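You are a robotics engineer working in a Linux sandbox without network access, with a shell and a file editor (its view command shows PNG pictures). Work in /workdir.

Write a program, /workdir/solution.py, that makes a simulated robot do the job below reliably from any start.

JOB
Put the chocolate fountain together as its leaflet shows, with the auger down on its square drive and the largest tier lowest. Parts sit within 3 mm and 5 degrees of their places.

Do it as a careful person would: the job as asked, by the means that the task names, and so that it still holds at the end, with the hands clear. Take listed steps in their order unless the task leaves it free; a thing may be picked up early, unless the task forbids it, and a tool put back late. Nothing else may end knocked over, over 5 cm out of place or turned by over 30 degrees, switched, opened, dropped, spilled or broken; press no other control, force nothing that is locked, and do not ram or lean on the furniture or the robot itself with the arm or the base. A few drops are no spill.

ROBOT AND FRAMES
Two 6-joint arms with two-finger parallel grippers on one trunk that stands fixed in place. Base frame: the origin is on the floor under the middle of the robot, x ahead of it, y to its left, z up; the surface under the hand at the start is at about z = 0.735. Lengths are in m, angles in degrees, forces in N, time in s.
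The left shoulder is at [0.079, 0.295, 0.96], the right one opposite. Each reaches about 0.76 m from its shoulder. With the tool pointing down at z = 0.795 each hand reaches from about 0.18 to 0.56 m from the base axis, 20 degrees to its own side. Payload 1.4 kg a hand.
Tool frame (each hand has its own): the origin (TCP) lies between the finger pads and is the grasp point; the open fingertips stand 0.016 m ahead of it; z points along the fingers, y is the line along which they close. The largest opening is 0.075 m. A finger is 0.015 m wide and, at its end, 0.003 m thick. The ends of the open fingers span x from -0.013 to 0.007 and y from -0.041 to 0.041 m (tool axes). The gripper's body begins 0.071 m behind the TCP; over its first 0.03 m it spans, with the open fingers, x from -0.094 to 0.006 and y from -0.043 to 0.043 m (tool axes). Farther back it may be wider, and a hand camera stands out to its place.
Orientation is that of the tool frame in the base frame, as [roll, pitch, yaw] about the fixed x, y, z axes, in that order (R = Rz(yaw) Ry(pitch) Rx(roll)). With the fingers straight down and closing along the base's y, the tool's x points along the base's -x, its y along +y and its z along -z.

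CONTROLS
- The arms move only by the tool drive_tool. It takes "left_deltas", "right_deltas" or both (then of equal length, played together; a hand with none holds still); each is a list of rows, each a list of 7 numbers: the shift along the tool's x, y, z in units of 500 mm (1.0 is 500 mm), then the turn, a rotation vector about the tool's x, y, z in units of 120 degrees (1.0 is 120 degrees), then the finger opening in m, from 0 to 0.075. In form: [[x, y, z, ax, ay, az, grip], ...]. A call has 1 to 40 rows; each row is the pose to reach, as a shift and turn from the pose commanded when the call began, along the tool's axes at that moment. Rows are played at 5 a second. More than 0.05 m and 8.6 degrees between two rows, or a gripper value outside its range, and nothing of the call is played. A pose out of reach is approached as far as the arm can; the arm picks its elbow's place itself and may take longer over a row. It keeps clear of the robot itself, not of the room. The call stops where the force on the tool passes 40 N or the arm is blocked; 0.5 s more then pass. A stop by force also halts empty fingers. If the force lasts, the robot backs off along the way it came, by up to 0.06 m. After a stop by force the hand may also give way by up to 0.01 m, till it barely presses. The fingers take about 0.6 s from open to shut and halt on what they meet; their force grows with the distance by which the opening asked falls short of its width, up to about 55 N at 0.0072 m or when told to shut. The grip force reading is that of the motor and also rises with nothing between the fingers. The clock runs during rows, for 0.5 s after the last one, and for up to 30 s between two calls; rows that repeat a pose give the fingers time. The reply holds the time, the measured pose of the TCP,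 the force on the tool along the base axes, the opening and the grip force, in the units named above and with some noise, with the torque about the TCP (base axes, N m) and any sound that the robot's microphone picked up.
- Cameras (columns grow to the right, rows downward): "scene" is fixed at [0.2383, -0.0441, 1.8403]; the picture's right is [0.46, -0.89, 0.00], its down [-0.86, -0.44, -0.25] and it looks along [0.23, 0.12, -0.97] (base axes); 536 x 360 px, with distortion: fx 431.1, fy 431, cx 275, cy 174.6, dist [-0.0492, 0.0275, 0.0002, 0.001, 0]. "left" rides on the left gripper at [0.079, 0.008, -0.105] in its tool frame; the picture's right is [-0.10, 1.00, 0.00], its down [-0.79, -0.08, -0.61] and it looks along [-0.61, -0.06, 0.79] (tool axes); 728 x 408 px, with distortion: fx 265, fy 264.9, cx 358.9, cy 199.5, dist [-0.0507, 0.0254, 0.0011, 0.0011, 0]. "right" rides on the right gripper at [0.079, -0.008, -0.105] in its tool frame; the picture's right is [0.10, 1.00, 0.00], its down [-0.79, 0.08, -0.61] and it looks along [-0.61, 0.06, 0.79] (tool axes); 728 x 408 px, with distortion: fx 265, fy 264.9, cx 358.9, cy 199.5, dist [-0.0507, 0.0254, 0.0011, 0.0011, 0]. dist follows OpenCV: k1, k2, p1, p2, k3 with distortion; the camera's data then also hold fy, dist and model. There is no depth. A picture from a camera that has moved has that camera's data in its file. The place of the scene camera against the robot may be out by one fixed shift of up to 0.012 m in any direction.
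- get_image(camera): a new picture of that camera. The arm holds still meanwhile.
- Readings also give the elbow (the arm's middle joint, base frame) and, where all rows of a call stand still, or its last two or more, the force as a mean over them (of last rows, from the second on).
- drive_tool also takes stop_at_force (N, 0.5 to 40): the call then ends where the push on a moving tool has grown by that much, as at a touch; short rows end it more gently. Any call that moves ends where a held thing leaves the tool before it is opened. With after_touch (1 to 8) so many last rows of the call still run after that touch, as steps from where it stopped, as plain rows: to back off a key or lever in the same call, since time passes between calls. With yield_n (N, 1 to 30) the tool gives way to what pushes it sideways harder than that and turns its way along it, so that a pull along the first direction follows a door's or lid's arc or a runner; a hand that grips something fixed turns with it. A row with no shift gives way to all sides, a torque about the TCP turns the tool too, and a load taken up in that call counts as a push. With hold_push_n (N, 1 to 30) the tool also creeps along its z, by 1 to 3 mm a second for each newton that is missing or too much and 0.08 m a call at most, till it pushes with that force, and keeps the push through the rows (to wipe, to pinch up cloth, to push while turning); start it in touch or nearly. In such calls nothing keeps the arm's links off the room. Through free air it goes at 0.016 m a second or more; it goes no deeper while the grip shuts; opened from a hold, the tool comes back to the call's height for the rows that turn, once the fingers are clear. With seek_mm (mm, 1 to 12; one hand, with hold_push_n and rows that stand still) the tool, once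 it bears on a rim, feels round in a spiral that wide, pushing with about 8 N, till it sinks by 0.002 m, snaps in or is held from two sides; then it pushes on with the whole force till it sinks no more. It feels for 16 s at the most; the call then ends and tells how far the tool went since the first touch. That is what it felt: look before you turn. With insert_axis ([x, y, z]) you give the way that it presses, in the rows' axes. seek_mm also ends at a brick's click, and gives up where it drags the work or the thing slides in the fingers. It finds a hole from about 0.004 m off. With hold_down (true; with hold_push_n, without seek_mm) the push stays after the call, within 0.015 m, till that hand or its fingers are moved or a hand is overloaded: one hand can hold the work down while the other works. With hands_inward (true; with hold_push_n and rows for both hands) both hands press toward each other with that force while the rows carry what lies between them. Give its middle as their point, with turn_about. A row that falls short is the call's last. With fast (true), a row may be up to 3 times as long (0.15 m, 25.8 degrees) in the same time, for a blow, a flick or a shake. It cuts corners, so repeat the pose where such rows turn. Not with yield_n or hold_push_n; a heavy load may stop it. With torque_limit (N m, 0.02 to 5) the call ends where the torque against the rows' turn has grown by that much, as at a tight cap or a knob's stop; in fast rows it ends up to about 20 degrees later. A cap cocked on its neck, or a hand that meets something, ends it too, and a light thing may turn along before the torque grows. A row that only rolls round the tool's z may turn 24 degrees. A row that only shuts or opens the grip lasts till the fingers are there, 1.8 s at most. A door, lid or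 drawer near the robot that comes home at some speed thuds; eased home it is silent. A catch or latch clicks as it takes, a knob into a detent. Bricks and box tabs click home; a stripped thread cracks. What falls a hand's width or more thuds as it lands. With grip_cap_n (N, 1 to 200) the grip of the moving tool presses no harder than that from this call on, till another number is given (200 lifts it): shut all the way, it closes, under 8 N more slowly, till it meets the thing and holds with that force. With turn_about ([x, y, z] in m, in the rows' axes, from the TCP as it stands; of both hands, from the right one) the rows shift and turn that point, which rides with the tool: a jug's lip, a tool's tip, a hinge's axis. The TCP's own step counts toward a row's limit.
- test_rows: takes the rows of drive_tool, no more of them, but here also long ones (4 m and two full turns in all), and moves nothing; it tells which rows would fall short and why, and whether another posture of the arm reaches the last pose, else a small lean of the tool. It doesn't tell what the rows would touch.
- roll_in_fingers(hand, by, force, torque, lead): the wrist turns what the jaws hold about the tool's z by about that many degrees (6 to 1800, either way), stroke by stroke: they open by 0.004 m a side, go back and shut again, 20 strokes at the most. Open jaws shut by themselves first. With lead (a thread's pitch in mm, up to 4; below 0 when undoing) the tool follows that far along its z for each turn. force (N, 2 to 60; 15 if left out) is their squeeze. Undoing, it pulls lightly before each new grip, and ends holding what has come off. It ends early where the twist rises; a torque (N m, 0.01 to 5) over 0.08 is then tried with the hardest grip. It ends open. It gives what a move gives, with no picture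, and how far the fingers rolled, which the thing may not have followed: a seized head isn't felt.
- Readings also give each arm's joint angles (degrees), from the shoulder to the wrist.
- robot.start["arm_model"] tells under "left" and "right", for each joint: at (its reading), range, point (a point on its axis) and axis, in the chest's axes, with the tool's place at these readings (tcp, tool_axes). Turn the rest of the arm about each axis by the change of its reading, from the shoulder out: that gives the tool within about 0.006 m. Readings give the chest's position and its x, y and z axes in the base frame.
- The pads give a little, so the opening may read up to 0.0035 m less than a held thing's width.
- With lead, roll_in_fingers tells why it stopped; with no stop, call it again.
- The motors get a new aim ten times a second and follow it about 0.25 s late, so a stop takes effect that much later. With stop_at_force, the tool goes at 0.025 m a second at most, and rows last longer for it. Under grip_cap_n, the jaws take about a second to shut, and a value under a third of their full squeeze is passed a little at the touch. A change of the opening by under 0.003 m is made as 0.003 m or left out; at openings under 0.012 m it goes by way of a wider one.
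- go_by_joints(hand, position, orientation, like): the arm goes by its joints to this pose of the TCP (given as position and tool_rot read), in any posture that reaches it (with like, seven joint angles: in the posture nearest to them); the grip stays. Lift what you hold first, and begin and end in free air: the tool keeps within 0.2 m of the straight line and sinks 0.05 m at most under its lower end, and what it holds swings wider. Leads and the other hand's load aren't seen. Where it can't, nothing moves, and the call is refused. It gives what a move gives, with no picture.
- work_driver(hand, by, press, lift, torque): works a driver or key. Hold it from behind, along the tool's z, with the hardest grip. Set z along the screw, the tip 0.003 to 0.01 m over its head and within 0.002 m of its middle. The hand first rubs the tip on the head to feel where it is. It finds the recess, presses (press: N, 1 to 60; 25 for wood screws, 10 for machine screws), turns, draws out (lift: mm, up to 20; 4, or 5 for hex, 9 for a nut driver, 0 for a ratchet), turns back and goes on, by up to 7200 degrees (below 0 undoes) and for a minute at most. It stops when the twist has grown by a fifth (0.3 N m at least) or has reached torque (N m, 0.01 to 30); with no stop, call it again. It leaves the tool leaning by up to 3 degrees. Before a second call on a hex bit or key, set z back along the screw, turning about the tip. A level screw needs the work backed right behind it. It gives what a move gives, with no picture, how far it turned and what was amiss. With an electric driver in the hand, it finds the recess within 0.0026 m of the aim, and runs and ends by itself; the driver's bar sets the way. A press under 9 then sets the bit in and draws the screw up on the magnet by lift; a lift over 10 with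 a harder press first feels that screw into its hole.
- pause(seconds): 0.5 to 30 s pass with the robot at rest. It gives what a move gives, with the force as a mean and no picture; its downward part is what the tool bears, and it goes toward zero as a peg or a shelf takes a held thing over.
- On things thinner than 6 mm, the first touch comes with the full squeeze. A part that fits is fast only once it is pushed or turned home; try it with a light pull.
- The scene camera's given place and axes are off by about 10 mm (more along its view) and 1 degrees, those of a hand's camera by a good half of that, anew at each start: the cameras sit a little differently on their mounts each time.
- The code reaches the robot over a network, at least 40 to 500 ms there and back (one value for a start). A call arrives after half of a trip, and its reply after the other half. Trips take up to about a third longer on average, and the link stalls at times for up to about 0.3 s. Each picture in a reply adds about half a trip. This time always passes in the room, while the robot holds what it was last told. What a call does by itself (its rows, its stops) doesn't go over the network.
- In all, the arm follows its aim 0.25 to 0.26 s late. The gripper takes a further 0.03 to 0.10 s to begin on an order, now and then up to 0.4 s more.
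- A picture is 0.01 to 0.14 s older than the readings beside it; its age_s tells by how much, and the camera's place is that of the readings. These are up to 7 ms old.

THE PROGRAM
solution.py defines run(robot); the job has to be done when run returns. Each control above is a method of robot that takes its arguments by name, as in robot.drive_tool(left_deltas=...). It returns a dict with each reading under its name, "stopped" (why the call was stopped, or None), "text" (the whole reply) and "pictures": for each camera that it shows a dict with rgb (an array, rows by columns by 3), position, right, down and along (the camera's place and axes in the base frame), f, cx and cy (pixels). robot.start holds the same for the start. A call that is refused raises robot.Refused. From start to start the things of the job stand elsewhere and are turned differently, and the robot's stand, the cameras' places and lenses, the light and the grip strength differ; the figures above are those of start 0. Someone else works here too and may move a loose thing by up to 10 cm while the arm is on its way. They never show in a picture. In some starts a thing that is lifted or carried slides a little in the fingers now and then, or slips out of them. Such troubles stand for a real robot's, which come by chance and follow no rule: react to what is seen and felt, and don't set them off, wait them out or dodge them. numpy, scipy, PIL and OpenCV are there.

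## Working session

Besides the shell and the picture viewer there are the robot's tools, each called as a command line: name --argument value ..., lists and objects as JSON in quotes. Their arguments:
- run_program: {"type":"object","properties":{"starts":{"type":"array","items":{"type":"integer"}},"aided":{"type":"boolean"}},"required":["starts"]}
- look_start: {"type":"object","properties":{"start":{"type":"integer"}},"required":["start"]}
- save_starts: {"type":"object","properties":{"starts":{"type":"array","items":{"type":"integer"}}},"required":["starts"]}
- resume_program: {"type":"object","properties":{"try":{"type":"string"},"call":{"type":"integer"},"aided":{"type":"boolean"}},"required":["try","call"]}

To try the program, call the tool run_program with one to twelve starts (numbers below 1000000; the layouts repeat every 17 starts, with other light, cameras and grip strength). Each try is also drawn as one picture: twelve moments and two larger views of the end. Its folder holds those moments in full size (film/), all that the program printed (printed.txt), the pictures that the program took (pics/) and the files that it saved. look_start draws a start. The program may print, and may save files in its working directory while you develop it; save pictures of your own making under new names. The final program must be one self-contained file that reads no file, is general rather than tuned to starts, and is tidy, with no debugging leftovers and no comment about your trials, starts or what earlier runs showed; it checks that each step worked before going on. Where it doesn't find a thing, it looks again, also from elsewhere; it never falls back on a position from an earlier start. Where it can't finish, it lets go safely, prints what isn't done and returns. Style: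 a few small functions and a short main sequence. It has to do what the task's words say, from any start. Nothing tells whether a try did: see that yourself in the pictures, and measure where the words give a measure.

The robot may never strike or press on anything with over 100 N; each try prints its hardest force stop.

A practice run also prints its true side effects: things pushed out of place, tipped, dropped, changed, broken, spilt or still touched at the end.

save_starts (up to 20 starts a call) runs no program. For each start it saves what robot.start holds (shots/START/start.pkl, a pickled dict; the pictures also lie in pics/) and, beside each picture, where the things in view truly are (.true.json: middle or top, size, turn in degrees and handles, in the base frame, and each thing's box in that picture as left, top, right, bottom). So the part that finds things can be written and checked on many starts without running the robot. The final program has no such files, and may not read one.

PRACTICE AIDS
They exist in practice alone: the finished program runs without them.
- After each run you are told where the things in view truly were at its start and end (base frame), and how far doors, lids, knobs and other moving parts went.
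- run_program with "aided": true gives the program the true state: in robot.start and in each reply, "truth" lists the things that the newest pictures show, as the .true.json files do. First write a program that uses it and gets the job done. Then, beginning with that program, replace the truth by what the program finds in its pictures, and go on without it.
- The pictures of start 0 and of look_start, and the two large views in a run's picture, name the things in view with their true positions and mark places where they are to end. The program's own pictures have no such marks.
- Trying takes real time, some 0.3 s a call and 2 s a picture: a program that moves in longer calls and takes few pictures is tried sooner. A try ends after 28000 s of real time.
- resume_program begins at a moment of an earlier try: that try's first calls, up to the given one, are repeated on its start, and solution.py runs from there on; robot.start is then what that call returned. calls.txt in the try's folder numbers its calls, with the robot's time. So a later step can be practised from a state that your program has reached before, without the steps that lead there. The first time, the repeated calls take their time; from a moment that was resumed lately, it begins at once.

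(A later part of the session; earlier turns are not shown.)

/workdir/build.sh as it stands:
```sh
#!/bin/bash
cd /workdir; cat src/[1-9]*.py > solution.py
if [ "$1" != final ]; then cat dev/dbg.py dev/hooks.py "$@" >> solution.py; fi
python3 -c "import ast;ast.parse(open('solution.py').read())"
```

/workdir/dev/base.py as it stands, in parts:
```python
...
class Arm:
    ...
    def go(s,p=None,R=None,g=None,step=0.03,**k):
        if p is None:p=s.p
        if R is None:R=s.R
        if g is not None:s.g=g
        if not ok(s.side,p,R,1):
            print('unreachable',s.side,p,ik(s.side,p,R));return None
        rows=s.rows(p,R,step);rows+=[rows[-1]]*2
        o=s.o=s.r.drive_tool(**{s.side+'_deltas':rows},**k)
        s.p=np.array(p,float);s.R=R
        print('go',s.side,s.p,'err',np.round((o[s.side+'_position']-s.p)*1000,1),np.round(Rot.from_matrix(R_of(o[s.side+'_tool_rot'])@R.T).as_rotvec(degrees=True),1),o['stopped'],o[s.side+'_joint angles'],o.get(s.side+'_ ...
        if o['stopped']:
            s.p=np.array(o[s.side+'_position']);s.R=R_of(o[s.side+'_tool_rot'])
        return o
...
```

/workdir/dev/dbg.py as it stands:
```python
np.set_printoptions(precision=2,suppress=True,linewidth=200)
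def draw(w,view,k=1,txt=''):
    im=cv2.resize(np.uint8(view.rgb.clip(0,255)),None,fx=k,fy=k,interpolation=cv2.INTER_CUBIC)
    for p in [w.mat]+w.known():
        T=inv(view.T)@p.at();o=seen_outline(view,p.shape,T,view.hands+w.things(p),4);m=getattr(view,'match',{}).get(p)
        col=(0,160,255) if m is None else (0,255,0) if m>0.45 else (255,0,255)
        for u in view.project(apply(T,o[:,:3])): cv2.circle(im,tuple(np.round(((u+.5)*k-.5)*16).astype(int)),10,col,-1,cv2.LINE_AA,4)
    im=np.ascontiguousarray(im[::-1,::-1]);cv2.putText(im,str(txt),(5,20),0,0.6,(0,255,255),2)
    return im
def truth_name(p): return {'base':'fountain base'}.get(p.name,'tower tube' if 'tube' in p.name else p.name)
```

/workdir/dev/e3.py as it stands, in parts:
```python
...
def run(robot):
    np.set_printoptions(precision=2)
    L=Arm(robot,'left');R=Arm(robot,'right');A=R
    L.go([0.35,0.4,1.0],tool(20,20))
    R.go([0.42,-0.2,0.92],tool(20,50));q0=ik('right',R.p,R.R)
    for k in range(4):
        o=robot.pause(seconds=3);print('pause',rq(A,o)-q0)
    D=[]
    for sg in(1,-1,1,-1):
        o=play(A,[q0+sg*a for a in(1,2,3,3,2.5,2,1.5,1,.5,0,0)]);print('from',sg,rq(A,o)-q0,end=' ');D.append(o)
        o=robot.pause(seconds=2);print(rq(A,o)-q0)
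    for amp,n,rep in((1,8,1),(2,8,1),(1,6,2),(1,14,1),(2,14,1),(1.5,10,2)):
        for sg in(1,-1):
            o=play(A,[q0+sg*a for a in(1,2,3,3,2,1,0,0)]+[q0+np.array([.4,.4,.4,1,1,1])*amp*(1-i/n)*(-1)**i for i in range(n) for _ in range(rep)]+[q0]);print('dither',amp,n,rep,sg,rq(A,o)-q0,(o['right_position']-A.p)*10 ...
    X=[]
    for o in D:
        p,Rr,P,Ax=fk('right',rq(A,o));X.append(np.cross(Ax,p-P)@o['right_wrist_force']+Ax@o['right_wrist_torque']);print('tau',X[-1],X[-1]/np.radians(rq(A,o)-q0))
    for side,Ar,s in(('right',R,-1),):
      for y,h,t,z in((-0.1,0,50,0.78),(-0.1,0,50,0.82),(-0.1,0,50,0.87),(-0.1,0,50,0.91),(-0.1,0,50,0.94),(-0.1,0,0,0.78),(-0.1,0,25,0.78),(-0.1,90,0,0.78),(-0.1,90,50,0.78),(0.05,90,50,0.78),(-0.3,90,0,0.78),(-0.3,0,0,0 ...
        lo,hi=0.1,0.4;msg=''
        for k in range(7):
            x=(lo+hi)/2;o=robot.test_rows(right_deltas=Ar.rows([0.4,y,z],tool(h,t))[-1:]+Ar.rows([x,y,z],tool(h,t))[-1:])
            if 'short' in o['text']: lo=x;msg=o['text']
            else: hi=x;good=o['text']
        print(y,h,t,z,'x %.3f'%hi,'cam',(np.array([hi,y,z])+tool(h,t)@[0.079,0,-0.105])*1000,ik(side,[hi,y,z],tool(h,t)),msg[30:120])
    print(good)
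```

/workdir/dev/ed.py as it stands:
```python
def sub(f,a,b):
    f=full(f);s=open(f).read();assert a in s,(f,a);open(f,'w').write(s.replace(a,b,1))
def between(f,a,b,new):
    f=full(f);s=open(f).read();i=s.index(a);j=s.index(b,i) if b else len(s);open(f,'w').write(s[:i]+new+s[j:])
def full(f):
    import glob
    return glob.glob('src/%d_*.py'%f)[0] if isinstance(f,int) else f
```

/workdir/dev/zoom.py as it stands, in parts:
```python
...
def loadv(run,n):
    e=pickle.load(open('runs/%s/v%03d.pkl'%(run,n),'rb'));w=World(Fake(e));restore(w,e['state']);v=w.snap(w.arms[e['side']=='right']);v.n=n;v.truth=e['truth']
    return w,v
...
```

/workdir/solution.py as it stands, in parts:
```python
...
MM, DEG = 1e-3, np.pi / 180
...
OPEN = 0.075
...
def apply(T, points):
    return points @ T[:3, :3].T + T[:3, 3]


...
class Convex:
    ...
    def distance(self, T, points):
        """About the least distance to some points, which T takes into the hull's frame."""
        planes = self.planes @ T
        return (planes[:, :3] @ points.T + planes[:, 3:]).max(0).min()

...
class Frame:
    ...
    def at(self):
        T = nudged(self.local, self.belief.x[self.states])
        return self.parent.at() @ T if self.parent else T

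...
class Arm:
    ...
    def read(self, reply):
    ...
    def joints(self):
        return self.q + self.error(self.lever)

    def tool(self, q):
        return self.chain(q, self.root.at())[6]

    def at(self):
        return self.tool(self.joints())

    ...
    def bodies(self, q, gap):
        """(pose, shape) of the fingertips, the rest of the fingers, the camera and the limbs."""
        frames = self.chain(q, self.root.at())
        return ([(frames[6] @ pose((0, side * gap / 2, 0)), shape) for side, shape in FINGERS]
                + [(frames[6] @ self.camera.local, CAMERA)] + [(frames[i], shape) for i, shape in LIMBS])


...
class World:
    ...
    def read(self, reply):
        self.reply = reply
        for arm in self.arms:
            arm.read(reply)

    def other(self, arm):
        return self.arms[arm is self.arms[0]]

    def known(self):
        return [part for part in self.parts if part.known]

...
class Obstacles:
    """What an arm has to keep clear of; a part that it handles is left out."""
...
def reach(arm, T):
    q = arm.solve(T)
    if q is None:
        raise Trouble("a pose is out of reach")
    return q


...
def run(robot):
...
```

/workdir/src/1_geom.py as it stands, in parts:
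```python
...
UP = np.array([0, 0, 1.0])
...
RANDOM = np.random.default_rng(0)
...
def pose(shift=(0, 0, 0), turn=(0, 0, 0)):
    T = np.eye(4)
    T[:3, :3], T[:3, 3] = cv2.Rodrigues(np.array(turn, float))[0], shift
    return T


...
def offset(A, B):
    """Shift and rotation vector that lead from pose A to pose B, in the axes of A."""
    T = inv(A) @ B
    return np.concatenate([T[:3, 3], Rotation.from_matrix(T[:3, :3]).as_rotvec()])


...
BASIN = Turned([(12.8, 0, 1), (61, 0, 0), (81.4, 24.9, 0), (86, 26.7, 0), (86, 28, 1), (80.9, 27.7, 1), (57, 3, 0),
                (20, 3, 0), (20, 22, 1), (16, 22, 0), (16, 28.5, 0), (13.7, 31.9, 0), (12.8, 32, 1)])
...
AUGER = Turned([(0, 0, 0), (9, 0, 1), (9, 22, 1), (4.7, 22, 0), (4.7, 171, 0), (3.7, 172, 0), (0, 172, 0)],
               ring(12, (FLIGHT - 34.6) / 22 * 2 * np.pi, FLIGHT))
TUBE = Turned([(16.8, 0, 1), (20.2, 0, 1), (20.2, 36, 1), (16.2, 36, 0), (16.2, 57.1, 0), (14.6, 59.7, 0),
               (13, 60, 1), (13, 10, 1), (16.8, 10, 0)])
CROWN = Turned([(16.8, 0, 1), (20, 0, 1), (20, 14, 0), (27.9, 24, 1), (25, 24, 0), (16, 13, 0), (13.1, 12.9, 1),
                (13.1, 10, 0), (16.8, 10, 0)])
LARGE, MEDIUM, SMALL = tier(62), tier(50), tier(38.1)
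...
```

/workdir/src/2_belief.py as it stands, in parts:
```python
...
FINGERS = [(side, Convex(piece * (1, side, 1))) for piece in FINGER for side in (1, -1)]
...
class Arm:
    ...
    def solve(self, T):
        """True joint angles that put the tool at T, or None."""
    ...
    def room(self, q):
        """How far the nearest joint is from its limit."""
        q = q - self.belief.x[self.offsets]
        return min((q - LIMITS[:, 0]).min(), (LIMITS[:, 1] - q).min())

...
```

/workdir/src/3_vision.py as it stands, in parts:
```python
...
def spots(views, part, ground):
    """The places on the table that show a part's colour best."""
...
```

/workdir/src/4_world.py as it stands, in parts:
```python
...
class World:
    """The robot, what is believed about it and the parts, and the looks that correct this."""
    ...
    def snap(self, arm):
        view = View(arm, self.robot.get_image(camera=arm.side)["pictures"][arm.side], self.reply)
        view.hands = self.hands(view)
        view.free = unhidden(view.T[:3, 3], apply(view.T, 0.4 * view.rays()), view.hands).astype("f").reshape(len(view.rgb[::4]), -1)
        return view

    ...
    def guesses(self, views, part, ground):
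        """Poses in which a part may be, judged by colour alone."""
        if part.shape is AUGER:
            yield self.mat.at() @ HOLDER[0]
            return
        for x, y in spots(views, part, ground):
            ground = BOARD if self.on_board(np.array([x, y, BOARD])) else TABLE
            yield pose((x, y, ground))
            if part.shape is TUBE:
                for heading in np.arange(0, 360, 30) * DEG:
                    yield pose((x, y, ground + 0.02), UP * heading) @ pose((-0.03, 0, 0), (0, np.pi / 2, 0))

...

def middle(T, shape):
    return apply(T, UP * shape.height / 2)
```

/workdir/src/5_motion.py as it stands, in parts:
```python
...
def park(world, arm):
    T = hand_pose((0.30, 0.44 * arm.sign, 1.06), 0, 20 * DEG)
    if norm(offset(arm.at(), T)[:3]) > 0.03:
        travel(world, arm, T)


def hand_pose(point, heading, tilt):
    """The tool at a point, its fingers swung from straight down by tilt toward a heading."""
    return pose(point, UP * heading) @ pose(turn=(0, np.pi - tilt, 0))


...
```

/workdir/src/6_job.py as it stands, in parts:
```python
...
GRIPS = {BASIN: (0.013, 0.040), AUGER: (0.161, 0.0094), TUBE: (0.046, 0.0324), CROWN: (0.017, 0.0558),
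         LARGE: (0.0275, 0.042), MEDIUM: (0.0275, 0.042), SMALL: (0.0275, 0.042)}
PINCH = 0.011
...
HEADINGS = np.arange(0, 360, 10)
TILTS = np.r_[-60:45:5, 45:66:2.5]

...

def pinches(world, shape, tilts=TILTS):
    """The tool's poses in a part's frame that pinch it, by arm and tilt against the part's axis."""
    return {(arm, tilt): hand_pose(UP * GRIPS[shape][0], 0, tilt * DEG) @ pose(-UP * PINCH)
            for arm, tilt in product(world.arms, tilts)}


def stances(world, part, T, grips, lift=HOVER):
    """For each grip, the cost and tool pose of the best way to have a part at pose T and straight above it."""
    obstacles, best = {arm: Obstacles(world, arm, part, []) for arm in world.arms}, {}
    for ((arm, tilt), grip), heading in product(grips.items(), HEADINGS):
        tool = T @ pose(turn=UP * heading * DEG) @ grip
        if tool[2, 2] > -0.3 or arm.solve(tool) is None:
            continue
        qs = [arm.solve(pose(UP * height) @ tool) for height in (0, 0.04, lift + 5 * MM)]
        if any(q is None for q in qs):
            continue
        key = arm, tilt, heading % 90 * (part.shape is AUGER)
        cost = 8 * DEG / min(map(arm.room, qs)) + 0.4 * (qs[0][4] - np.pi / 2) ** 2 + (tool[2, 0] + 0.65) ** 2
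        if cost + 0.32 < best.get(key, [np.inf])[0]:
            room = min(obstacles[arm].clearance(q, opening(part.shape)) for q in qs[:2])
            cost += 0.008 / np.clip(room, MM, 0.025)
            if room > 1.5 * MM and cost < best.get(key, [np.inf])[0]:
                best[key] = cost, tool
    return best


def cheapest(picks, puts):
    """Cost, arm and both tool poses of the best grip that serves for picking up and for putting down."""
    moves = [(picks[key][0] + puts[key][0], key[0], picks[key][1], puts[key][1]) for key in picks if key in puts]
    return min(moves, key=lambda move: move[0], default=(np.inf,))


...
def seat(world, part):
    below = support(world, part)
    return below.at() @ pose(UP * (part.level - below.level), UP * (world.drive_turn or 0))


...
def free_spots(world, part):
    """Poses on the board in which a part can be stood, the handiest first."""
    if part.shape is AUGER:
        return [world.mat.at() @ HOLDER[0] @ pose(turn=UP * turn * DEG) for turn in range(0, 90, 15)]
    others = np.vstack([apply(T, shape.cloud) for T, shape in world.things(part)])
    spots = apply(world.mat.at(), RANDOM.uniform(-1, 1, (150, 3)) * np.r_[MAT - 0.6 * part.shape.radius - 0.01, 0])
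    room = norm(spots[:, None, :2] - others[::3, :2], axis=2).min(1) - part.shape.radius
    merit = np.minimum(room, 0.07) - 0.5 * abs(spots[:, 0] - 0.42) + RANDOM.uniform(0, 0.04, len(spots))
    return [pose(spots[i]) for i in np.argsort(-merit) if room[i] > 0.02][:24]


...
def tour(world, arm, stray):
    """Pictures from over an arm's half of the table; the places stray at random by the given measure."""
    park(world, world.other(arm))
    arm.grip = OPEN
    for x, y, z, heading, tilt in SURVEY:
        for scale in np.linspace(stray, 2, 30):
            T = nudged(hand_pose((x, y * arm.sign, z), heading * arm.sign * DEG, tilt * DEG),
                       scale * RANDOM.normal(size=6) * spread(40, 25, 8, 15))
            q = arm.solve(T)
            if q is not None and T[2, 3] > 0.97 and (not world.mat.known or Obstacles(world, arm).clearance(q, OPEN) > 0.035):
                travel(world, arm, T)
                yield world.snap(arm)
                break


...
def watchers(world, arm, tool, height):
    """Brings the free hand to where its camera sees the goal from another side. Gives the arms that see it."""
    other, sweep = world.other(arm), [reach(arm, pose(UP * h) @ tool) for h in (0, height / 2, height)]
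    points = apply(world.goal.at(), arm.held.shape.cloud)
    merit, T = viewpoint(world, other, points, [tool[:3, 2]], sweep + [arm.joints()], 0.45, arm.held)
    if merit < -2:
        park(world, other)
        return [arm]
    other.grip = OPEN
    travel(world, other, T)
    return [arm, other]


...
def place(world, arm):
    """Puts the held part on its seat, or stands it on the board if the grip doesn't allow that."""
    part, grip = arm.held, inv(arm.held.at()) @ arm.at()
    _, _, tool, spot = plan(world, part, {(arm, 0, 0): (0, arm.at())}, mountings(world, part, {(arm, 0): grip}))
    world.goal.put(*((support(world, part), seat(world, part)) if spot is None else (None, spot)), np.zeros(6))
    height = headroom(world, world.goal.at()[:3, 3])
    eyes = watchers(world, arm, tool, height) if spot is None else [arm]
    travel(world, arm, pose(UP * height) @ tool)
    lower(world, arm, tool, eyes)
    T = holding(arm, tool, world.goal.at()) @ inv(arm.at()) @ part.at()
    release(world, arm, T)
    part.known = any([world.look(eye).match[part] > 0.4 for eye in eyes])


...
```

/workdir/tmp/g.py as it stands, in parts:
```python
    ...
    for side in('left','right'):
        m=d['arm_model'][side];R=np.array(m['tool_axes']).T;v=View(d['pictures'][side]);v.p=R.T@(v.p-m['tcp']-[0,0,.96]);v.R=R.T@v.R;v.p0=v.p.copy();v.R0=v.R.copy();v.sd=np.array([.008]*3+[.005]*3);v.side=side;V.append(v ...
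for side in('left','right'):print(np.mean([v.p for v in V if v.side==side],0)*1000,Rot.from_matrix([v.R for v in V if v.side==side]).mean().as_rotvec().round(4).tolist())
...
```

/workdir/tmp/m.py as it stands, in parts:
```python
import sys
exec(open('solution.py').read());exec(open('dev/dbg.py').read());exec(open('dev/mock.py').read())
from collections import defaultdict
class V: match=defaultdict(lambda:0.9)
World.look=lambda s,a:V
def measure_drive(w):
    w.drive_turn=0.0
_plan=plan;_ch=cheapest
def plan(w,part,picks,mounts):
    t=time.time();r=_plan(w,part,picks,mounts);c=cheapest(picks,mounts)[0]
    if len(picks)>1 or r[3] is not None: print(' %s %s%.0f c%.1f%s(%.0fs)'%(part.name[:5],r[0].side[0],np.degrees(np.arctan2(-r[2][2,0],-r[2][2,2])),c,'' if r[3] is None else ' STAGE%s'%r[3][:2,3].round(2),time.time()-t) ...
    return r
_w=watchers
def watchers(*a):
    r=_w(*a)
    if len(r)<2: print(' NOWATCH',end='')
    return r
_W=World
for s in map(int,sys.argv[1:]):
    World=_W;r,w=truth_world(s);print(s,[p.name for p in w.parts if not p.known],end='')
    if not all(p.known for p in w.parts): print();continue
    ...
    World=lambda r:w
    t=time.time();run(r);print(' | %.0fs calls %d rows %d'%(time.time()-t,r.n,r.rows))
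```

```bash
cd /workdir && cat >> dev/mock.py <<'E'
def why(w,arm,q):
    O=Obstacles(w,arm,arm.held);B=arm.bodies(q,arm.gap);N='tipa tipb fina finb cam body rail wrist fore1 fore2 upper load'.split()
    if arm.held: B.append((arm.tool(q)@inv(arm.at())@arm.held.at(),arm.held.shape.hull))
    o=w.other(arm);C=[(p.name,apply(p.at(),p.shape.cloud)) for p in w.known() if p is not arm.held]+[('o-'+n,apply(T,b.cloud)) for n,(T,b) in zip(N,o.bodies(o.joints(),OPEN))]
    R=[(b.distance(inv(T),c),n,m) for n,(T,b) in zip(N,B) for m,c in C]+[(s.distance(k,apply(T,b.corners)),n,m) for n,(T,b) in zip(N,B) for m,(k,s) in zip(('leaflet','table','board','trunk'),O.solids)]
    d,n,m=min(R);return '%.0f:%s/%s'%(d/MM,n,m)
E
python3 - <<'E'
s=open('tmp/m.py').read()
s=s.replace("_W=World\n","""_tr=travel
def travel(w,arm,T):
    try: _tr(w,arm,T)
    except Trouble:
        print('\\nTRAVEL',arm.side,arm.at()[:3,3].round(2),T[:3,3].round(2),(arm.joints()/DEG).round(),(reach(arm,T)/DEG).round(),'other',w.other(arm).at()[:3,3].round(2),[why(w,arm,q) for q in np.linspace(arm.joints(),reach(arm,T),7)]);raise SystemError
_W=World
""").replace("t=time.time();run(r);print","t=time.time()\n    try: run(r)\n    except SystemError: pass\n    print")
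open('tmp/m.py','w').write(s)
E
cat > dev/mm.sh <<'E'
export OMP_NUM_THREADS=1 OPENBLAS_NUM_THREADS=1; cd /workdir; cat src/[1-9]*.py > tmp/sol.py
(timeout 560 python3 tmp/m.py $1 > tmp/m1.txt 2>&1 & timeout 560 python3 tmp/m.py $2 > tmp/m2.txt 2>&1; wait); cat tmp/m1.txt tmp/m2.txt | uniq | cut -c1-600
E
sed -i "s/open('solution.py')/open('tmp\/sol.py')/; s/(%.0fs)'%(part/'%(part/; s/,time.time()-t),end=';'/),end=';'/" tmp/m.py; bash dev/mm.sh "0 1 2 3 4 5 6 7 8" "9 10 11 12 13 14 15 16"
```

```text
0 [] basin l35 c2.6; auger l50 c0.9; lower l60 c1.9; large r60 c2.2; middl l48 c1.1; mediu l45 c1.3; upper r57 c1.2; small l53 c1.4;
TRAVEL left [ 0.37 -0.29  0.84] [0.52 0.09 1.03] [63. 63. 54. 10. 92.  2.] [24. 16. 88. 23. 85. -4.] other [ 0.48 -0.06  1.07] ['39:load/crown', '3:fore1/o-cam', '-35:fore1/o-fina', '-37:fore1/o-fina', '-16:fore1/o-rail', '13:load/upper tube', '14:load/auger']
 | 34s calls 195 rows 1691
1 [] basin l35 c2.7; auger l45 c0.9; lower r60 c1.8;
TRAVEL right [0.26 0.28 0.86] [0.42 0.   1.05] [ 69.  45.  90. -14.  81.  -6.] [ 43.   4. 104.  13. 101.   7.] other [0.43 0.16 0.96] ['26:cam/middle tube', '23:body/o-finb', '-5:finb/o-finb', '-9:load/o-tipb', '11:fina/o-rail', '26:load/auger', '14:load/auger']
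 | 22s calls 54 rows 471
2 [] basin l15 c2.7; auger r50 c1.0; lower r60 c2.0;
TRAVEL right [0.22 0.16 0.86] [0.38 0.02 1.05] [ 62.  27. 119. -20.  57. -22.] [ 47.  -0. 109.  12.  96.   4.] other [0.37 0.18 0.98] ['23:rail/trunk', '14:body/o-finb', '11:rail/o-finb', '14:load/o-tipb', '19:load/o-finb', '12:load/auger', '14:load/auger']
 | 21s calls 53 rows 454
3 [] basin l20 c2.7; auger r50 c1.0; lower r63 c2.0; NOWATCH large r60 c2.6; middl l65 c2.9; mediu l45 c1.2;
TRAVEL left [ 0.27 -0.14  0.84] [0.38 0.03 1.03] [ 65.  28. 112.  -5.  94.   4.] [ 40.   2. 100.  33.  90.   0.] other [ 0.41 -0.13  1.03] ['24:cam/trunk', '9:fore1/o-fina', '9:fore1/o-fina', '10:rail/o-fina', '8:load/middle tube', '-15:load/auger', '14:load/auger']
 | 25s calls 137 rows 1180
4 [] basin l15 c2.7; auger r48 c0.9; lower r60 c2.0; large r60 c2.7; middl l45 c1.3; mediu l40 c1.2; upper r50 c3.0;
TRAVEL right [0.2  0.2  0.86] [0.35 0.01 1.05] [ 63.  58.  52.  66.  40. -85.] [ 46.   0. 101.  29.  87.  -3.] other [0.46 0.09 1.03] ['7:load/trunk', '5:cam/medium tier', '-6:cam/auger', '10:fore1/o-finb', '28:load/medium tier', '11:load/auger', '14:load/auger']
 | 24s calls 166 rows 1431
5 [] basin l35 c2.8; auger r45 c0.9; lower l60 c2.2; large r60 c2.1; middl l50 c1.4; mediu r40 c1.6; upper r40 c1.2; small r35 c1.5; crown l50 c1.6; | 24s calls 231 rows 2013
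6 [] basin l35 c2.7; auger l50 c0.9; lower l63 c2.0; large r60 c2.4; middl r50 c1.1; NOWATCH mediu l48 c1.3; NOWATCH upper l40 c1.3; small r40 c1.4; crown r45 c1.5; | 22s calls 219 rows 1875
7 [] basin l15 c2.7; auger r50 c1.0; lower l60 c3.3; large r60 c2.7; middl r40 c1.4; mediu l45 c1.2;
TRAVEL left [ 0.27 -0.14  0.84] [0.38 0.03 1.03] [ 65.  28. 112.  -5.  94.   4.] [ 40.   2. 100.  33.  90.   0.] other [ 0.41 -0.13  1.03] ['24:cam/trunk', '9:fore1/o-fina', '9:fore1/o-fina', '10:rail/o-fina', '7:load/middle tube', '-15:load/auger', '14:load/auger']
 | 21s calls 138 rows 1165
8 [] basin l35 c2.7; auger l53 c1.0; lower r63 c1.5; large r60 c2.2; middl r55 c1.2; mediu l50 c1.3; upper l48 c1.5; small r50 c1.5; crown r50 c1.7; | 20s calls 233 rows 2023
9 [] basin l35 c2.8; auger r45 c0.9; lower r60 c2.1;
TRAVEL right [0.23 0.27 0.86] [ 0.37 -0.09  1.05] [ 66.  45.  88.  -9.  61. -18.] [ 36. -18. 123.  15.  95.   3.] other [0.41 0.06 0.96] ['33:rail/trunk', '24:fore1/o-fore2', '1:fore1/o-finb', '-14:body/o-rail', '-10:load/o-tipb', '35:load/auger', '14:load/auger']
 | 20s calls 60 rows 531
10 [] basin l35 c2.8; auger l48 c0.9; lower l65 c2.6; large r60 c2.4; middl r48 c1.1; mediu l45 c1.3; upper l48 c1.2; small r45 c1.2; crown r40 c1.7; | 46s calls 228 rows 1965
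11 [] basin l35 c2.3; auger l45 c0.9; lower r63 c2.0;
TRAVEL right [0.36 0.24 0.86] [0.43 0.02 1.05] [ 66.  48.  86. -14. 113.  13.] [ 41.   5. 105.   8.  91.   1.] other [0.46 0.18 0.98] ['17:cam/middle tube', '5:body/o-finb', '-6:rail/o-finb', '-13:load/o-tipb', '9:load/o-finb', '14:load/auger', '14:load/auger']
 | 24s calls 54 rows 471
12 [] basin l35 c2.7; auger l45 c1.0; lower r63 c2.1; NOWATCH large r60 c2.4; middl r45 c1.1; mediu l45 c1.2; upper r45 c1.2; small l50 c1.3;
TRAVEL left [ 0.29 -0.28  0.84] [0.43 0.05 1.03] [68. 53. 71.  6. 89. -1.] [ 33.   4. 101.  25.  85.  -5.] other [ 0.48 -0.07  1.03] ['38:fore1/o-upper', '25:body/o-cam', '2:rail/o-cam', '-13:body/o-body', '-14:body/o-fina', '6:load/upper tube', '14:load/auger']
 | 30s calls 185 rows 1568
13 [] basin l35 c2.7; auger l45 c0.9; lower r60 c2.2; large r60 c2.4; middl l45 c1.2; mediu l50 c1.2;
TRAVEL left [ 0.28 -0.21  0.84] [ 0.42 -0.    1.03] [68. 39. 97. -6. 96.  5.] [40. 10. 94. 26. 90. -0.] other [ 0.43 -0.18  1.  ] ['31:cam/trunk', '19:fore1/o-fina', '9:rail/o-fina', '9:rail/o-fina', '16:rail/o-fina', '-10:load/auger', '14:load/auger']
 | 19s calls 144 rows 1200
14 [] basin l20 c2.7; auger r50 c0.9; lower r63 c2.3; NOWATCH large r60 c2.6; middl r55 c2.5; mediu l45 c1.7; upper r30 c2.2; small l53 c1.6;
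TRAVEL left [ 0.26 -0.35  0.84] [0.38 0.02 1.03] [72. 68. 44. 16. 83. -5.] [ 42.  -3. 109.  21.  92.   1.] other [ 0.43 -0.1   1.03] ['34:body/trunk', '3:fore1/o-fore2', '-14:fore1/o-fore2', '-16:wrist/o-fina', '-13:body/o-rail', '-6:load/o-tipa', '14:load/auger']
 | 30s calls 185 rows 1618
15 [] basin l35 c2.7; auger l48 c0.9; lower l63 c1.9; large r60 c2.4; middl r45 c1.2; mediu l53 c1.3; upper r48 c1.0; small l50 c1.3; crown r45 c1.6; | 25s calls 229 rows 1978
16 [] basin l55 c2.9; auger r50 c0.9; NOWATCH lower l-60 cinf STAGE[0.35 0.22]; lower l-60 cinf STAGE[0.38 0.17]; lower r60 c1.8;
TRAVEL right [0.37 0.16 0.86] [ 0.48 -0.14  1.05] [ 55.  36. 106. -22.  86.  -3.] [ 22.  -1. 109.  12.  91.   1.] other [0.48 0.02 0.96] ['39:fore1/o-finb', '-9:body/o-finb', '-11:body/o-rail', '-13:body/o-finb', '1:rail/o-rail', '24:load/auger', '14:load/auger']
 | 14s calls 88 rows 783
```

```bash
cd /workdir && python3 - <<'E'
exec(open('dev/ed.py').read())
sub(6,'''    eyes = watchers(world, arm, tool, height) if spot is None else [arm]
    travel(world, arm, pose(UP * height) @ tool)
''','''    park(world, world.other(arm))
    travel(world, arm, pose(UP * height) @ tool)
    eyes = watchers(world, arm, tool, height) if spot is None else [arm]
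''')
sub(6,"sweep + [arm.joints()]","sweep")
sub(6,"cost = 8 * DEG / min(map(arm.room, qs)) + 0.4 * (qs[0][4] - np.pi / 2) ** 2 + (tool[2, 0] + 0.65) ** 2",
"cost = (8 * DEG / min(map(arm.room, qs)) + (tool[2, 0] + 0.65) ** 2\n                + 0.4 * (qs[0][0] ** 4 + (qs[0][4] - np.pi / 2) ** 2))")
between(6,'def pinches(','def stances(','''def pinches(world, shape, tilts=TILTS):
    """The tool's poses in a part's frame that pinch it, by arm and tilt against the part's axis."""
    height, width = GRIPS[shape]
    grips = {tilt: hand_pose(UP * height, 0, tilt * DEG) @ pose(-UP * PINCH) for tilt in tilts}
    return {(arm, tilt): grip for arm in world.arms for tilt, grip in grips.items()
            if all(finger.distance(inv(grip @ pose((0, side * (width / 2 + MM), 0))), shape.cloud) > 0
                   for side, finger in FINGERS)}


''')
sub(6,"TILTS = np.r_[-60:45:5, 45:66:2.5]","TILTS = np.r_[-90:45:5, 45:65:2.5, 65:105:5]")
sub(6,"    return [pose(spots[i]) for i in np.argsort(-merit) if room[i] > 0.02][:24]","""    spots = [spots[i] for i in np.argsort(-merit) if room[i] > 0.02][:24]
    return [lying(spot, RANDOM.choice(HEADINGS) * DEG) if part.shape is TUBE and i % 2 else pose(spot)
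            for i, spot in enumerate(spots)]""")
sub(4,"yield pose((x, y, ground + 0.02), UP * heading) @ pose((-0.03, 0, 0), (0, np.pi / 2, 0))","yield lying((x, y, ground), heading)")
sub(4,"def middle(",'''def lying(spot, heading):
    return pose(spot, UP * heading) @ pose((-0.03, 0, 0.0202), (0, np.pi / 2, 0))


def middle(''')
E
sed -i "s/' STAGE%s'%r\[3\]\[:2,3\].round(2)/' STAGE%s%s'%(r[3][:2,3].round(2),r[3][:3,2].round(1))/" tmp/m.py
bash dev/mm.sh "0 1 2 3 4 5 6 7 8" "9 10 11 12 13 14 15 16"; python3 - <<'E'
exec(open('/workdir/tmp/sol.py').read())
class W: arms=[0]
for n,s in dict(BASIN=BASIN,AUGER=AUGER,TUBE=TUBE,LARGE=LARGE,SMALL=SMALL,CROWN=CROWN).items(): print(n,[float(k[1]) for k in pinches(W,s)])
E
```

```text
0 [] basin l35 c2.7; auger l50 c0.9; lower l60 c1.9; large r60 c2.3; middl l48 c1.1; mediu l45 c1.4; upper l45 c1.3; small r53 c1.9; crown l50 c1.9; | 21s calls 230 rows 1987
1 [] basin l35 c2.8; auger l45 c1.0; lower r60 c2.7; large r60 c2.5; middl l40 c1.5; mediu r40 c1.6; upper l45 c1.2; small r40 c1.5; crown r40 c1.7; | 25s calls 226 rows 1915
2 [] basin l15 c2.8; auger l40 c1.1; lower r60 c2.7; large r60 c2.8; middl l40 c4.6; mediu r40 c1.7; upper l40 c1.4; small r40 c1.8; crown r40 c1.9; | 29s calls 219 rows 1895
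3 [] basin l15 c2.8; auger l40 c1.1; lower l60 c2.2; large r60 c2.7; middl l70 c2.9; mediu r40 c1.7; upper l40 c1.4; small r30 c1.9; crown l45 c3.7; | 27s calls 218 rows 1901
4 [] basin l15 c2.9; auger l40 c1.1; lower r60 c3.0; large r60 c2.9; middl l45 c1.4; mediu r40 c1.7; upper r60 c3.7; small r35 c1.8; crown r40 c1.8; | 28s calls 221 rows 1925
5 [] basin l35 c3.0; auger r48 c1.0; lower l60 c2.4; large r60 c2.1; middl r40 c1.4; mediu r40 c1.6; upper r45 c1.5; small r35 c1.5; crown r35 c1.9; | 28s calls 231 rows 2059
6 [] basin l35 c2.7; auger l48 c1.1; lower l63 c2.1; large r60 c2.5; middl l40 c1.4; mediu r40 c1.5; upper l40 c1.4; small r40 c1.5; crown r45 c1.7; | 24s calls 222 rows 1882
7 [] basin l15 c2.8; auger l40 c1.1; lower l63 c3.5; large r60 c2.8; middl l40 c1.6; mediu r40 c1.7; upper l35 c1.6; small r35 c1.8; crown r40 c1.8; | 30s calls 219 rows 1934
8 [] basin l35 c2.7; auger l53 c1.0; lower l63 c2.1; large r60 c2.3; middl l50 c1.2; mediu l50 c1.5; upper l48 c1.5; small r50 c1.6; crown r50 c1.7; | 23s calls 233 rows 1997
9 [] basin l35 c3.0; auger r45 c1.1; lower r60 c2.8; large r60 c3.1; middl r45 c2.5; mediu r35 c1.7; upper r45 c1.7; small r35 c1.6; crown r35 c1.8; | 27s calls 228 rows 2050
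10 [] basin l35 c2.8; auger l48 c1.0; lower l65 c2.9; large r60 c2.4; middl r48 c1.4; mediu r40 c1.5; upper l48 c1.3; small r45 c1.3; crown r40 c1.9; | 25s calls 230 rows 1968
11 [] basin l35 c2.4; auger l45 c1.0; lower l60 c2.6; large r60 c2.9; middl l40 c1.5; mediu r45 c1.4; upper l40 c1.5; small l45 c1.7; crown r40 c1.8; | 25s calls 227 rows 1958
12 [] basin l20 c2.8; auger l45 c1.0; lower l60 c2.6; large r60 c2.5; middl l40 c1.5; mediu r40 c1.6; upper r45 c1.3; small r40 c1.7; crown r45 c2.0; | 26s calls 222 rows 1910
13 [] basin l35 c2.8; auger l45 c1.0; lower l60 c2.4; large r60 c2.5; middl l45 c1.3; mediu r40 c1.7; upper l40 c1.5; small r45 c1.7; crown r40 c1.9; | 27s calls 226 rows 1951
14 [] basin l20 c2.8; auger l40 c1.1; lower l60 c2.7; large r60 c2.7; middl r55 c2.9; mediu r40 c2.2; upper r30 c3.1; small r35 c1.8; crown r45 c1.8; | 30s calls 220 rows 1933
15 [] basin l35 c2.7; auger l50 c1.0; lower l63 c2.0; large r60 c2.5; middl r45 c1.4; mediu r40 c1.6; upper l45 c1.6; small r40 c1.5; crown r45 c1.6; | 26s calls 231 rows 1965
16 [] basin l40 c3.1; auger r50 c1.0; lower l70 c4.3; large r60 c3.7; middl r40 c1.4; mediu r40 c1.5; upper r45 c1.3; small r48 c1.3; crown r40 c1.7; | 24s calls 234 rows 2099
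BASIN [-25.0, -20.0, -15.0, -10.0, -5.0, 0.0, 5.0, 10.0, 15.0, 20.0, 25.0, 30.0, 35.0, 40.0, 45.0, 47.5, 50.0, 52.5, 55.0, 57.5, 60.0, 62.5, 65.0, 70.0]
AUGER [-80.0, -75.0, -70.0, -65.0, -60.0, -55.0, -50.0, -45.0, -40.0, -35.0, -30.0, -25.0, -20.0, -15.0, -10.0, -5.0, 0.0, 5.0, 10.0, 15.0, 20.0, 25.0, 30.0, 35.0, 40.0, 45.0, 47.5, 50.0, 52.5, 55.0, 57.5, 60.0, 62.5, 65.0, 70.0, 75.0, 80.0, 85.0, 90.0, 95.0, 100.0]
TUBE [-65.0, -60.0, -55.0, -50.0, -45.0, -40.0, -35.0, -30.0, -25.0, -20.0, -15.0, -10.0, -5.0, 0.0, 5.0, 10.0, 15.0, 20.0, 25.0, 30.0, 35.0, 40.0, 45.0, 47.5, 50.0, 52.5, 55.0, 57.5, 60.0, 62.5, 65.0, 70.0, 75.0, 80.0, 85.0, 90.0, 95.0, 100.0]
LARGE [-55.0, -50.0, -45.0, -40.0, -35.0, -30.0, -25.0, -20.0, -15.0, -10.0, -5.0, 0.0, 5.0, 10.0, 15.0, 20.0, 25.0, 30.0, 35.0, 40.0, 45.0, 47.5, 50.0, 52.5, 55.0, 57.5, 60.0, 62.5, 65.0, 70.0, 75.0, 80.0, 85.0, 90.0, 95.0, 100.0]
SMALL [-60.0, -55.0, -50.0, -45.0, -40.0, -35.0, -30.0, -25.0, -20.0, -15.0, -10.0, -5.0, 0.0, 5.0, 10.0, 15.0, 20.0, 25.0, 30.0, 35.0, 40.0, 45.0, 47.5, 50.0, 52.5, 55.0, 57.5, 60.0, 62.5, 65.0, 70.0, 75.0, 80.0, 85.0, 90.0, 95.0, 100.0]
CROWN [-90.0, -85.0, -80.0, -75.0, -70.0, -65.0, -60.0, -55.0, -50.0, -45.0, -40.0, -35.0, -30.0, -25.0, -20.0, -15.0, -10.0, -5.0, 0.0, 5.0, 10.0, 15.0, 20.0, 25.0, 30.0, 35.0, 40.0, 45.0, 47.5, 50.0, 52.5, 55.0, 57.5, 60.0, 62.5, 65.0, 70.0, 75.0, 80.0, 85.0, 90.0, 95.0, 100.0]
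```

```bash
cd /workdir && cat > dev/hooks.py <<'E'


# ---- debug hooks
import pickle,time,traceback,os,builtins
DBG=dict(n=0,calls=0,truth={},t0=time.time())
def log(*a):
    with open('log.txt','a') as f: builtins.print(*a,file=f)
def print(*a):
    log('PRINT',*a);builtins.print(*a)
def note_truth(o,w):
    out=''
    for t in o.get('truth') or []:
        if 'board' in t['name'] or 'leaflet' in t['name']: continue
        k=(t['name'],tuple(t['centre']),t['tilt'],t['yaw'] if t['name'] in('auger','fountain base') else 0)
        if any(a.held and truth_name(a.held)==t['name'] and norm(middle(a.held.at(),a.held.shape)-t['centre'])<0.04 for a in w.arms):
            out='T%s/%d'%((np.array(t['centre'])/MM).round().astype(int),t['tilt'])+('/%d'%k[3] if k[3] else '');continue
        L=DBG['truth'].setdefault(t['name'],[])
        if not any(norm(np.subtract(k[1],j[1]))<0.0019 and abs(k[2]-j[2])<2 and abs(k[3]-j[3])<3 for j in L[-(4 if 'tube' in k[0] else 1):]): L.append(k);log('      TRUTH',*k)
    return out
_snap=World.snap
def snap(self,arm):
    g=self.robot.get_image;got=[]
    class P:
        def get_image(_,camera): got.append(g(camera=camera));return got[0]
    r=self.robot;self.robot=P();v=_snap(self,arm);self.robot=r;DBG['calls']+=1
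    v.n=DBG['n'];DBG['n']+=1;note_truth(got[0],self)
    pickle.dump(dict(side=arm.side,pic=got[0]['pictures'][arm.side],truth=got[0].get('truth'),read={k:x for k,x in self.reply.items() if k not in('pictures','truth','arm_model')},state=dump(self)),open('v%03d.pkl'%v.n,'wb'))
    return v
World.snap=snap
def frames_of(w): return [w.mat,*w.parts,w.goal]
def dump(w):
    F=[None,*w.arms,*frames_of(w)];plain=lambda o:{k:v for k,v in vars(o).items() if v is None or isinstance(v,(np.ndarray,np.generic,float,int,bool,str))}
    return dict(x=w.belief.x.copy(),P=w.belief.P.copy(),calls=DBG['calls'],w=plain(w),parts=[(F.index(p.parent),plain(p)) for p in frames_of(w)],arms=[(F.index(a.held),plain(a)) for a in w.arms])
def restore(w,d):
    F=[None,*w.arms,*frames_of(w)];w.belief.x=d['x'].copy();w.belief.P=d['P'].copy();vars(w).update(d['w'])
    for p,(i,v) in zip(frames_of(w),d['parts']): vars(p).update(v);p.parent=F[i]
    for a,(i,v) in zip(w.arms,d['arms']): vars(a).update(v);a.held=F[i]
def rel(w,p,G=None):
    G=seat(w,p) if G is None else G;T=inv(G)@p.at();R=G[:3,:3]
    return '%s@%s t%s'%(p.name,(R@T[:3,3]/MM).round(1),((R@T[:3,2])[:2]/DEG).round(1))+(' y%.0f'%(np.arctan2(T[1,0],T[0,0])/DEG) if p.shape is AUGER else '')
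_look=World.look
def look(self,arm,*a,**k):
    T0=arm.at();H=[(x,x.held,inv(x.at())@x.held.at()) for x in self.arms if x.held]
    v=_look(self,arm,*a,**k)
    log('    look',v.n,arm.side[0],'c%d'%DBG['calls'],' '.join('%s:%d'%(p.name[:4],m*100) for p,m in v.match.items() if m>=0),'d',((arm.at()-T0)[:3,3]/MM).round(1),*['%s dh%s'%(rel(self,p),(offset(G,inv(x.at())@p.at())[:5]/[MM,MM,MM,DEG,DEG]).round(1)) for x,p,G in H])
    cv2.imwrite('o%03d.jpg'%v.n,draw(self,v,1.5,v.n)[:,:,::-1])
    return v
World.look=look
_init=World.__init__
def init(self,robot):
    class R:
        def __getattr__(_,k): return getattr(robot,k)
        def drive_tool(_,**k): DBG['calls']+=1;return robot.drive_tool(**k)
    _init(self,R())
World.__init__=init
_drive=drive
def drive(world,arm,corners,*a,**k):
    try: return _drive(world,arm,corners,*a,**k)
    finally:
        o=world.reply
        e=((arm.at()-arm.tool(corners[-1]))[:3,3]/MM+arm.lead/MM).round(1) if len(corners) else ''
        near=arm.held and norm(arm.held.at()[:2,3]-world.goal.at()[:2,3])<0.03
        log('  drive',arm.side[0],'t%.0f/%.0f'%(o['clock'],time.time()-DBG['t0']),(arm.at()[:3,3]/MM).round().astype(int),'e',e,'L',(arm.lead/MM).round(1),'F',np.round(o[arm.side+'_wrist_force']).astype(int),'g%.1f/%.0f'%(arm.gap/MM,o[arm.side+'_finger_force']),rel(world,arm.held,world.goal.at()) if near else '',note_truth(o,world),('STOP '+o['stopped']) if o['stopped'] else '',*['NOTE '+l for l in o['text'].split('\n') if 'sound' in l or 'short' in l or 'heard' in l])
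def traced(name,after=None):
    f=globals()[name]
    def g(*a,**k):
        log(name.upper(),*[getattr(x,'name',getattr(x,'side','')) for x in a[1:]],'c%d'%DBG['calls'],'rt%.0f'%(time.time()-DBG['t0']))
        r=f(*a,**k)
        if after: log(' =',name,after(r,*a))
        return r
    globals()[name]=g
traced('survey',lambda r,w,*a:[(p.name,middle(p.at(),p.shape).round(3).tolist(),round(np.arccos(min(1,p.at()[2,2]))/DEG)) if p.known else p.name+' MISSING' for p in w.parts if not(p.placed and p.parent)])
traced('measure_drive',lambda r,w:w.drive_turn/DEG)
traced('plan',lambda r,w,p,pk,m:(r[0].side,'tilts',[round(np.arctan2(-T[2,0],-T[2,2])/DEG) for T in r[1:3]],'q',[(r[0].solve(T)/DEG).round() for T in r[1:3] if r[0].solve(T) is not None],'cost %.1f'%cheapest(pk,m)[0],'' if r[3] is None else 'STAGE %s'%r[3][:3,2:].T))
traced('pick');traced('place',lambda r,w,a:[rel(w,p) for p in w.parts if not p.placed][0]);traced('descend');traced('release')
np.set_printoptions(precision=2,suppress=True,linewidth=200)
E
sed -i 's/m=getattr(view,.match.,{}).get(p)/m=getattr(view,"match",{}).get(p,np.nan)/; s/if m is None else (0,255,0) if m>0.45/if m!=m else (0,255,0) if m>0.4/' dev/dbg.py; ./build.sh
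```

```text
(no output)
```

run_program --starts '[20,23,26,33]' --aided true

```text
start 20: the program ran to its end; ended at 930 s after 436 calls; force stops 0; side effects: none; picture: runs/012_start20/film.png
truly, at the start (base frame, m): fountain base middle [0.385, 0.025, 0.787], turned -90.0 degrees; tower tube middle [0.428, 0.211, 0.777], turned -169.0 degrees; basin middle [0.435, 0.369, 0.763], turned 135.0 degrees; tower tube middle [0.261, 0.471, 0.755], turned -12.0 degrees; auger middle [0.415, 0.15, 0.833], turned -90.0 degrees; medium tier middle [0.275, -0.145, 0.763], turned -90.0 degrees; large tier middle [0.435, -0.274, 0.763], turned 89.0 degrees; tower tube middle [0.347, 0.144, 0.777], turned 56.0 degrees; crown middle [0.255, 0.032, 0.759], turned -128.0 degrees; small tier middle [0.253, -0.295, 0.763], turned -54.0 degrees; fountain board middle [0.325, 0.025, 0.753], turned -90.0 degrees; fountain leaflet middle [0.641, -0.033, 0.868], turned -83.0 degrees
truly, at the end (base frame, m): fountain base middle [0.385, 0.025, 0.787], turned -90.0 degrees; basin middle [0.385, 0.026, 0.813], turned 96.0 degrees; tower tube middle [0.386, 0.025, 0.949], turned -115.0 degrees; auger middle [0.385, 0.025, 0.895], turned 180.0 degrees; medium tier middle [0.386, 0.026, 0.903], turned -135.0 degrees; large tier middle [0.386, 0.025, 0.853], turned 105.0 degrees; tower tube middle [0.386, 0.025, 0.899], turned 75.0 degrees; crown middle [0.255, 0.032, 0.759], turned -128.0 degrees; small tier middle [0.386, 0.025, 0.953], turned -4.0 degrees
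middle tube: it doesn't go down
crown: no grip was found
crown: no grip was found
crown: no grip was found
crown: no grip was found
crown: no grip was found
crown: no grip was found
crown: no grip was found
crown: no grip was found
crown: no grip was found
crown: no grip was found
crown: no grip was found
crown: no grip was found
crown: no grip was found
crown: no grip was found
crown: no grip was found
crown: no grip was found
crown: no grip was found
crown: no grip was found
crown: no grip was found
crown: no grip was found
Not done: crown

start 23: the program ran to its end; ended at 3260 s after 1692 calls; force stops 0; side effects: none; picture: runs/012_start23/film.png
truly, at the start (base frame, m): fountain base middle [0.406, 0.012, 0.787], turned -170.0 degrees; tower tube middle [0.381, 0.342, 0.777], turned -11.0 degrees; basin middle [0.535, 0.25, 0.763], turned -90.0 degrees; tower tube middle [0.39, 0.212, 0.777], turned -90.0 degrees; auger middle [0.565, 0.1, 0.833], turned -90.0 degrees; medium tier middle [0.411, -0.183, 0.763], turned 162.0 degrees; large tier middle [0.558, -0.363, 0.763], turned -147.0 degrees; tower tube middle [0.36, 0.135, 0.777], turned -73.0 degrees; crown middle [0.539, -0.137, 0.759], turned 170.0 degrees; small tier middle [0.41, -0.325, 0.763], turned -90.0 degrees; fountain board middle [0.475, -0.025, 0.753], turned -90.0 degrees
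truly, at the end (base frame, m): fountain base middle [0.422, 0.014, 0.787], turned 177.0 degrees; tower tube middle [0.507, -0.092, 0.776], turned -140.0 degrees; basin middle [0.422, 0.014, 0.813], turned 165.0 degrees; tower tube middle [0.422, 0.014, 0.849], turned 146.0 degrees; auger middle [0.422, 0.014, 0.895], turned -93.0 degrees; medium tier middle [0.422, 0.013, 0.867], turned 175.0 degrees; large tier middle [0.423, 0.013, 0.853], turned -155.0 degrees; tower tube middle [0.36, 0.135, 0.777], turned -73.0 degrees; crown middle [0.539, -0.137, 0.759], turned 169.0 degrees; small tier middle [0.41, -0.325, 0.763], turned -90.0 degrees
basin: it slipped out of the fingers
large tier: no clear way was found
medium tier: it doesn't go down
medium tier: it doesn't go down
medium tier: it doesn't go down
medium tier: it doesn't go down
medium tier: it doesn't go down
medium tier: it doesn't go down
medium tier: it doesn't go down
medium tier: it doesn't go down
medium tier: it doesn't go down
medium tier: it doesn't go down
medium tier: it doesn't go down
medium tier: it doesn't go down
Not done: medium tier, upper tube, small tier, crown

start 26: the program ran to its end; ended at 1338 s after 652 calls; force stops 0; side effects: none; picture: runs/012_start26/film.png
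truly, at the start (base frame, m): fountain base middle [0.381, -0.086, 0.787], turned -90.0 degrees; tower tube middle [0.232, 0.277, 0.777], turned -124.0 degrees; basin middle [0.425, 0.276, 0.763], turned -116.0 degrees; tower tube middle [0.197, 0.092, 0.777], turned -146.0 degrees; auger middle [0.412, 0.039, 0.833], turned -90.0 degrees; medium tier middle [0.27, -0.255, 0.763], turned -90.0 degrees; large tier middle [0.4, -0.361, 0.763], turned -90.0 degrees; tower tube middle [0.234, 0.02, 0.777], turned 146.0 degrees; crown middle [0.44, -0.208, 0.759], turned -84.0 degrees; small tier middle [0.272, -0.4, 0.763], turned -99.0 degrees; fountain board middle [0.321, -0.085, 0.753], turned -90.0 degrees; fountain leaflet middle [0.636, -0.107, 0.868], turned -84.0 degrees
truly, at the end (base frame, m): fountain base middle [0.381, -0.086, 0.787], turned -91.0 degrees; basin middle [0.381, -0.085, 0.813], turned -166.0 degrees; tower tube middle [0.38, -0.085, 0.949], turned 89.0 degrees; auger middle [0.381, -0.086, 0.895], turned -91.0 degrees; medium tier middle [0.381, -0.085, 0.903], turned -134.0 degrees; large tier middle [0.381, -0.085, 0.853], turned -116.0 degrees; crown middle [0.38, -0.085, 0.981], turned -106.0 degrees; small tier middle [0.38, -0.085, 0.953], turned 31.0 degrees
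auger: it doesn't go down
auger: it doesn't go down

start 33: the program ran to its end; ended at 1154 s after 593 calls; force stops 0; side effects: none; picture: runs/012_start33/film.png
truly, at the start (base frame, m): fountain base middle [0.491, -0.133, 0.787], turned -178.0 degrees; tower tube middle [0.205, 0.318, 0.756], turned 176.0 degrees; basin middle [0.527, 0.224, 0.763], turned -38.0 degrees; tower tube middle [0.355, -0.191, 0.777], turned 18.0 degrees; auger middle [0.515, 0.0, 0.833], turned -90.0 degrees; medium tier middle [0.347, -0.324, 0.763], turned -155.0 degrees; large tier middle [0.517, -0.382, 0.763], turned 102.0 degrees; tower tube middle [0.468, 0.023, 0.777], turned 174.0 degrees; crown middle [0.52, -0.265, 0.759], turned -90.0 degrees; small tier middle [0.365, -0.52, 0.76], turned 120.0 degrees; fountain board middle [0.425, -0.125, 0.753], turned -90.0 degrees; fountain leaflet middle [0.726, -0.146, 0.868], turned -87.0 degrees
truly, at the end (base frame, m): fountain base middle [0.492, -0.133, 0.787], turned -178.0 degrees; tower tube middle [0.205, 0.318, 0.756], turned 176.0 degrees; basin middle [0.492, -0.132, 0.813], turned -78.0 degrees; auger middle [0.586, -0.067, 0.796], turned -23.0 degrees; medium tier middle [0.492, -0.131, 0.903], turned 156.0 degrees; large tier middle [0.492, -0.131, 0.853], turned -112.0 degrees; tower tube middle [0.492, -0.131, 0.899], turned 172.0 degrees; crown middle [0.52, -0.265, 0.759], turned -90.0 degrees; small tier middle [0.365, -0.521, 0.759], turned 119.0 degrees
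lower tube: it doesn't go down
large tier: it doesn't go down
large tier: it doesn't go down
upper tube: no grip was found
upper tube: no grip was found
upper tube: no grip was found
upper tube: no grip was found
upper tube: no grip was found
upper tube: no grip was found
upper tube: no grip was found
upper tube: no grip was found
upper tube: no grip was found
upper tube: no grip was found
upper tube: no grip was found
upper tube: no grip was found
upper tube: no grip was found
upper tube: no grip was found
upper tube: no grip was found
upper tube: no grip was found
upper tube: no grip was found
upper tube: no grip was found
upper tube: no grip was found
upper tube: no grip was found
Not done: upper tube, small tier, crown
```

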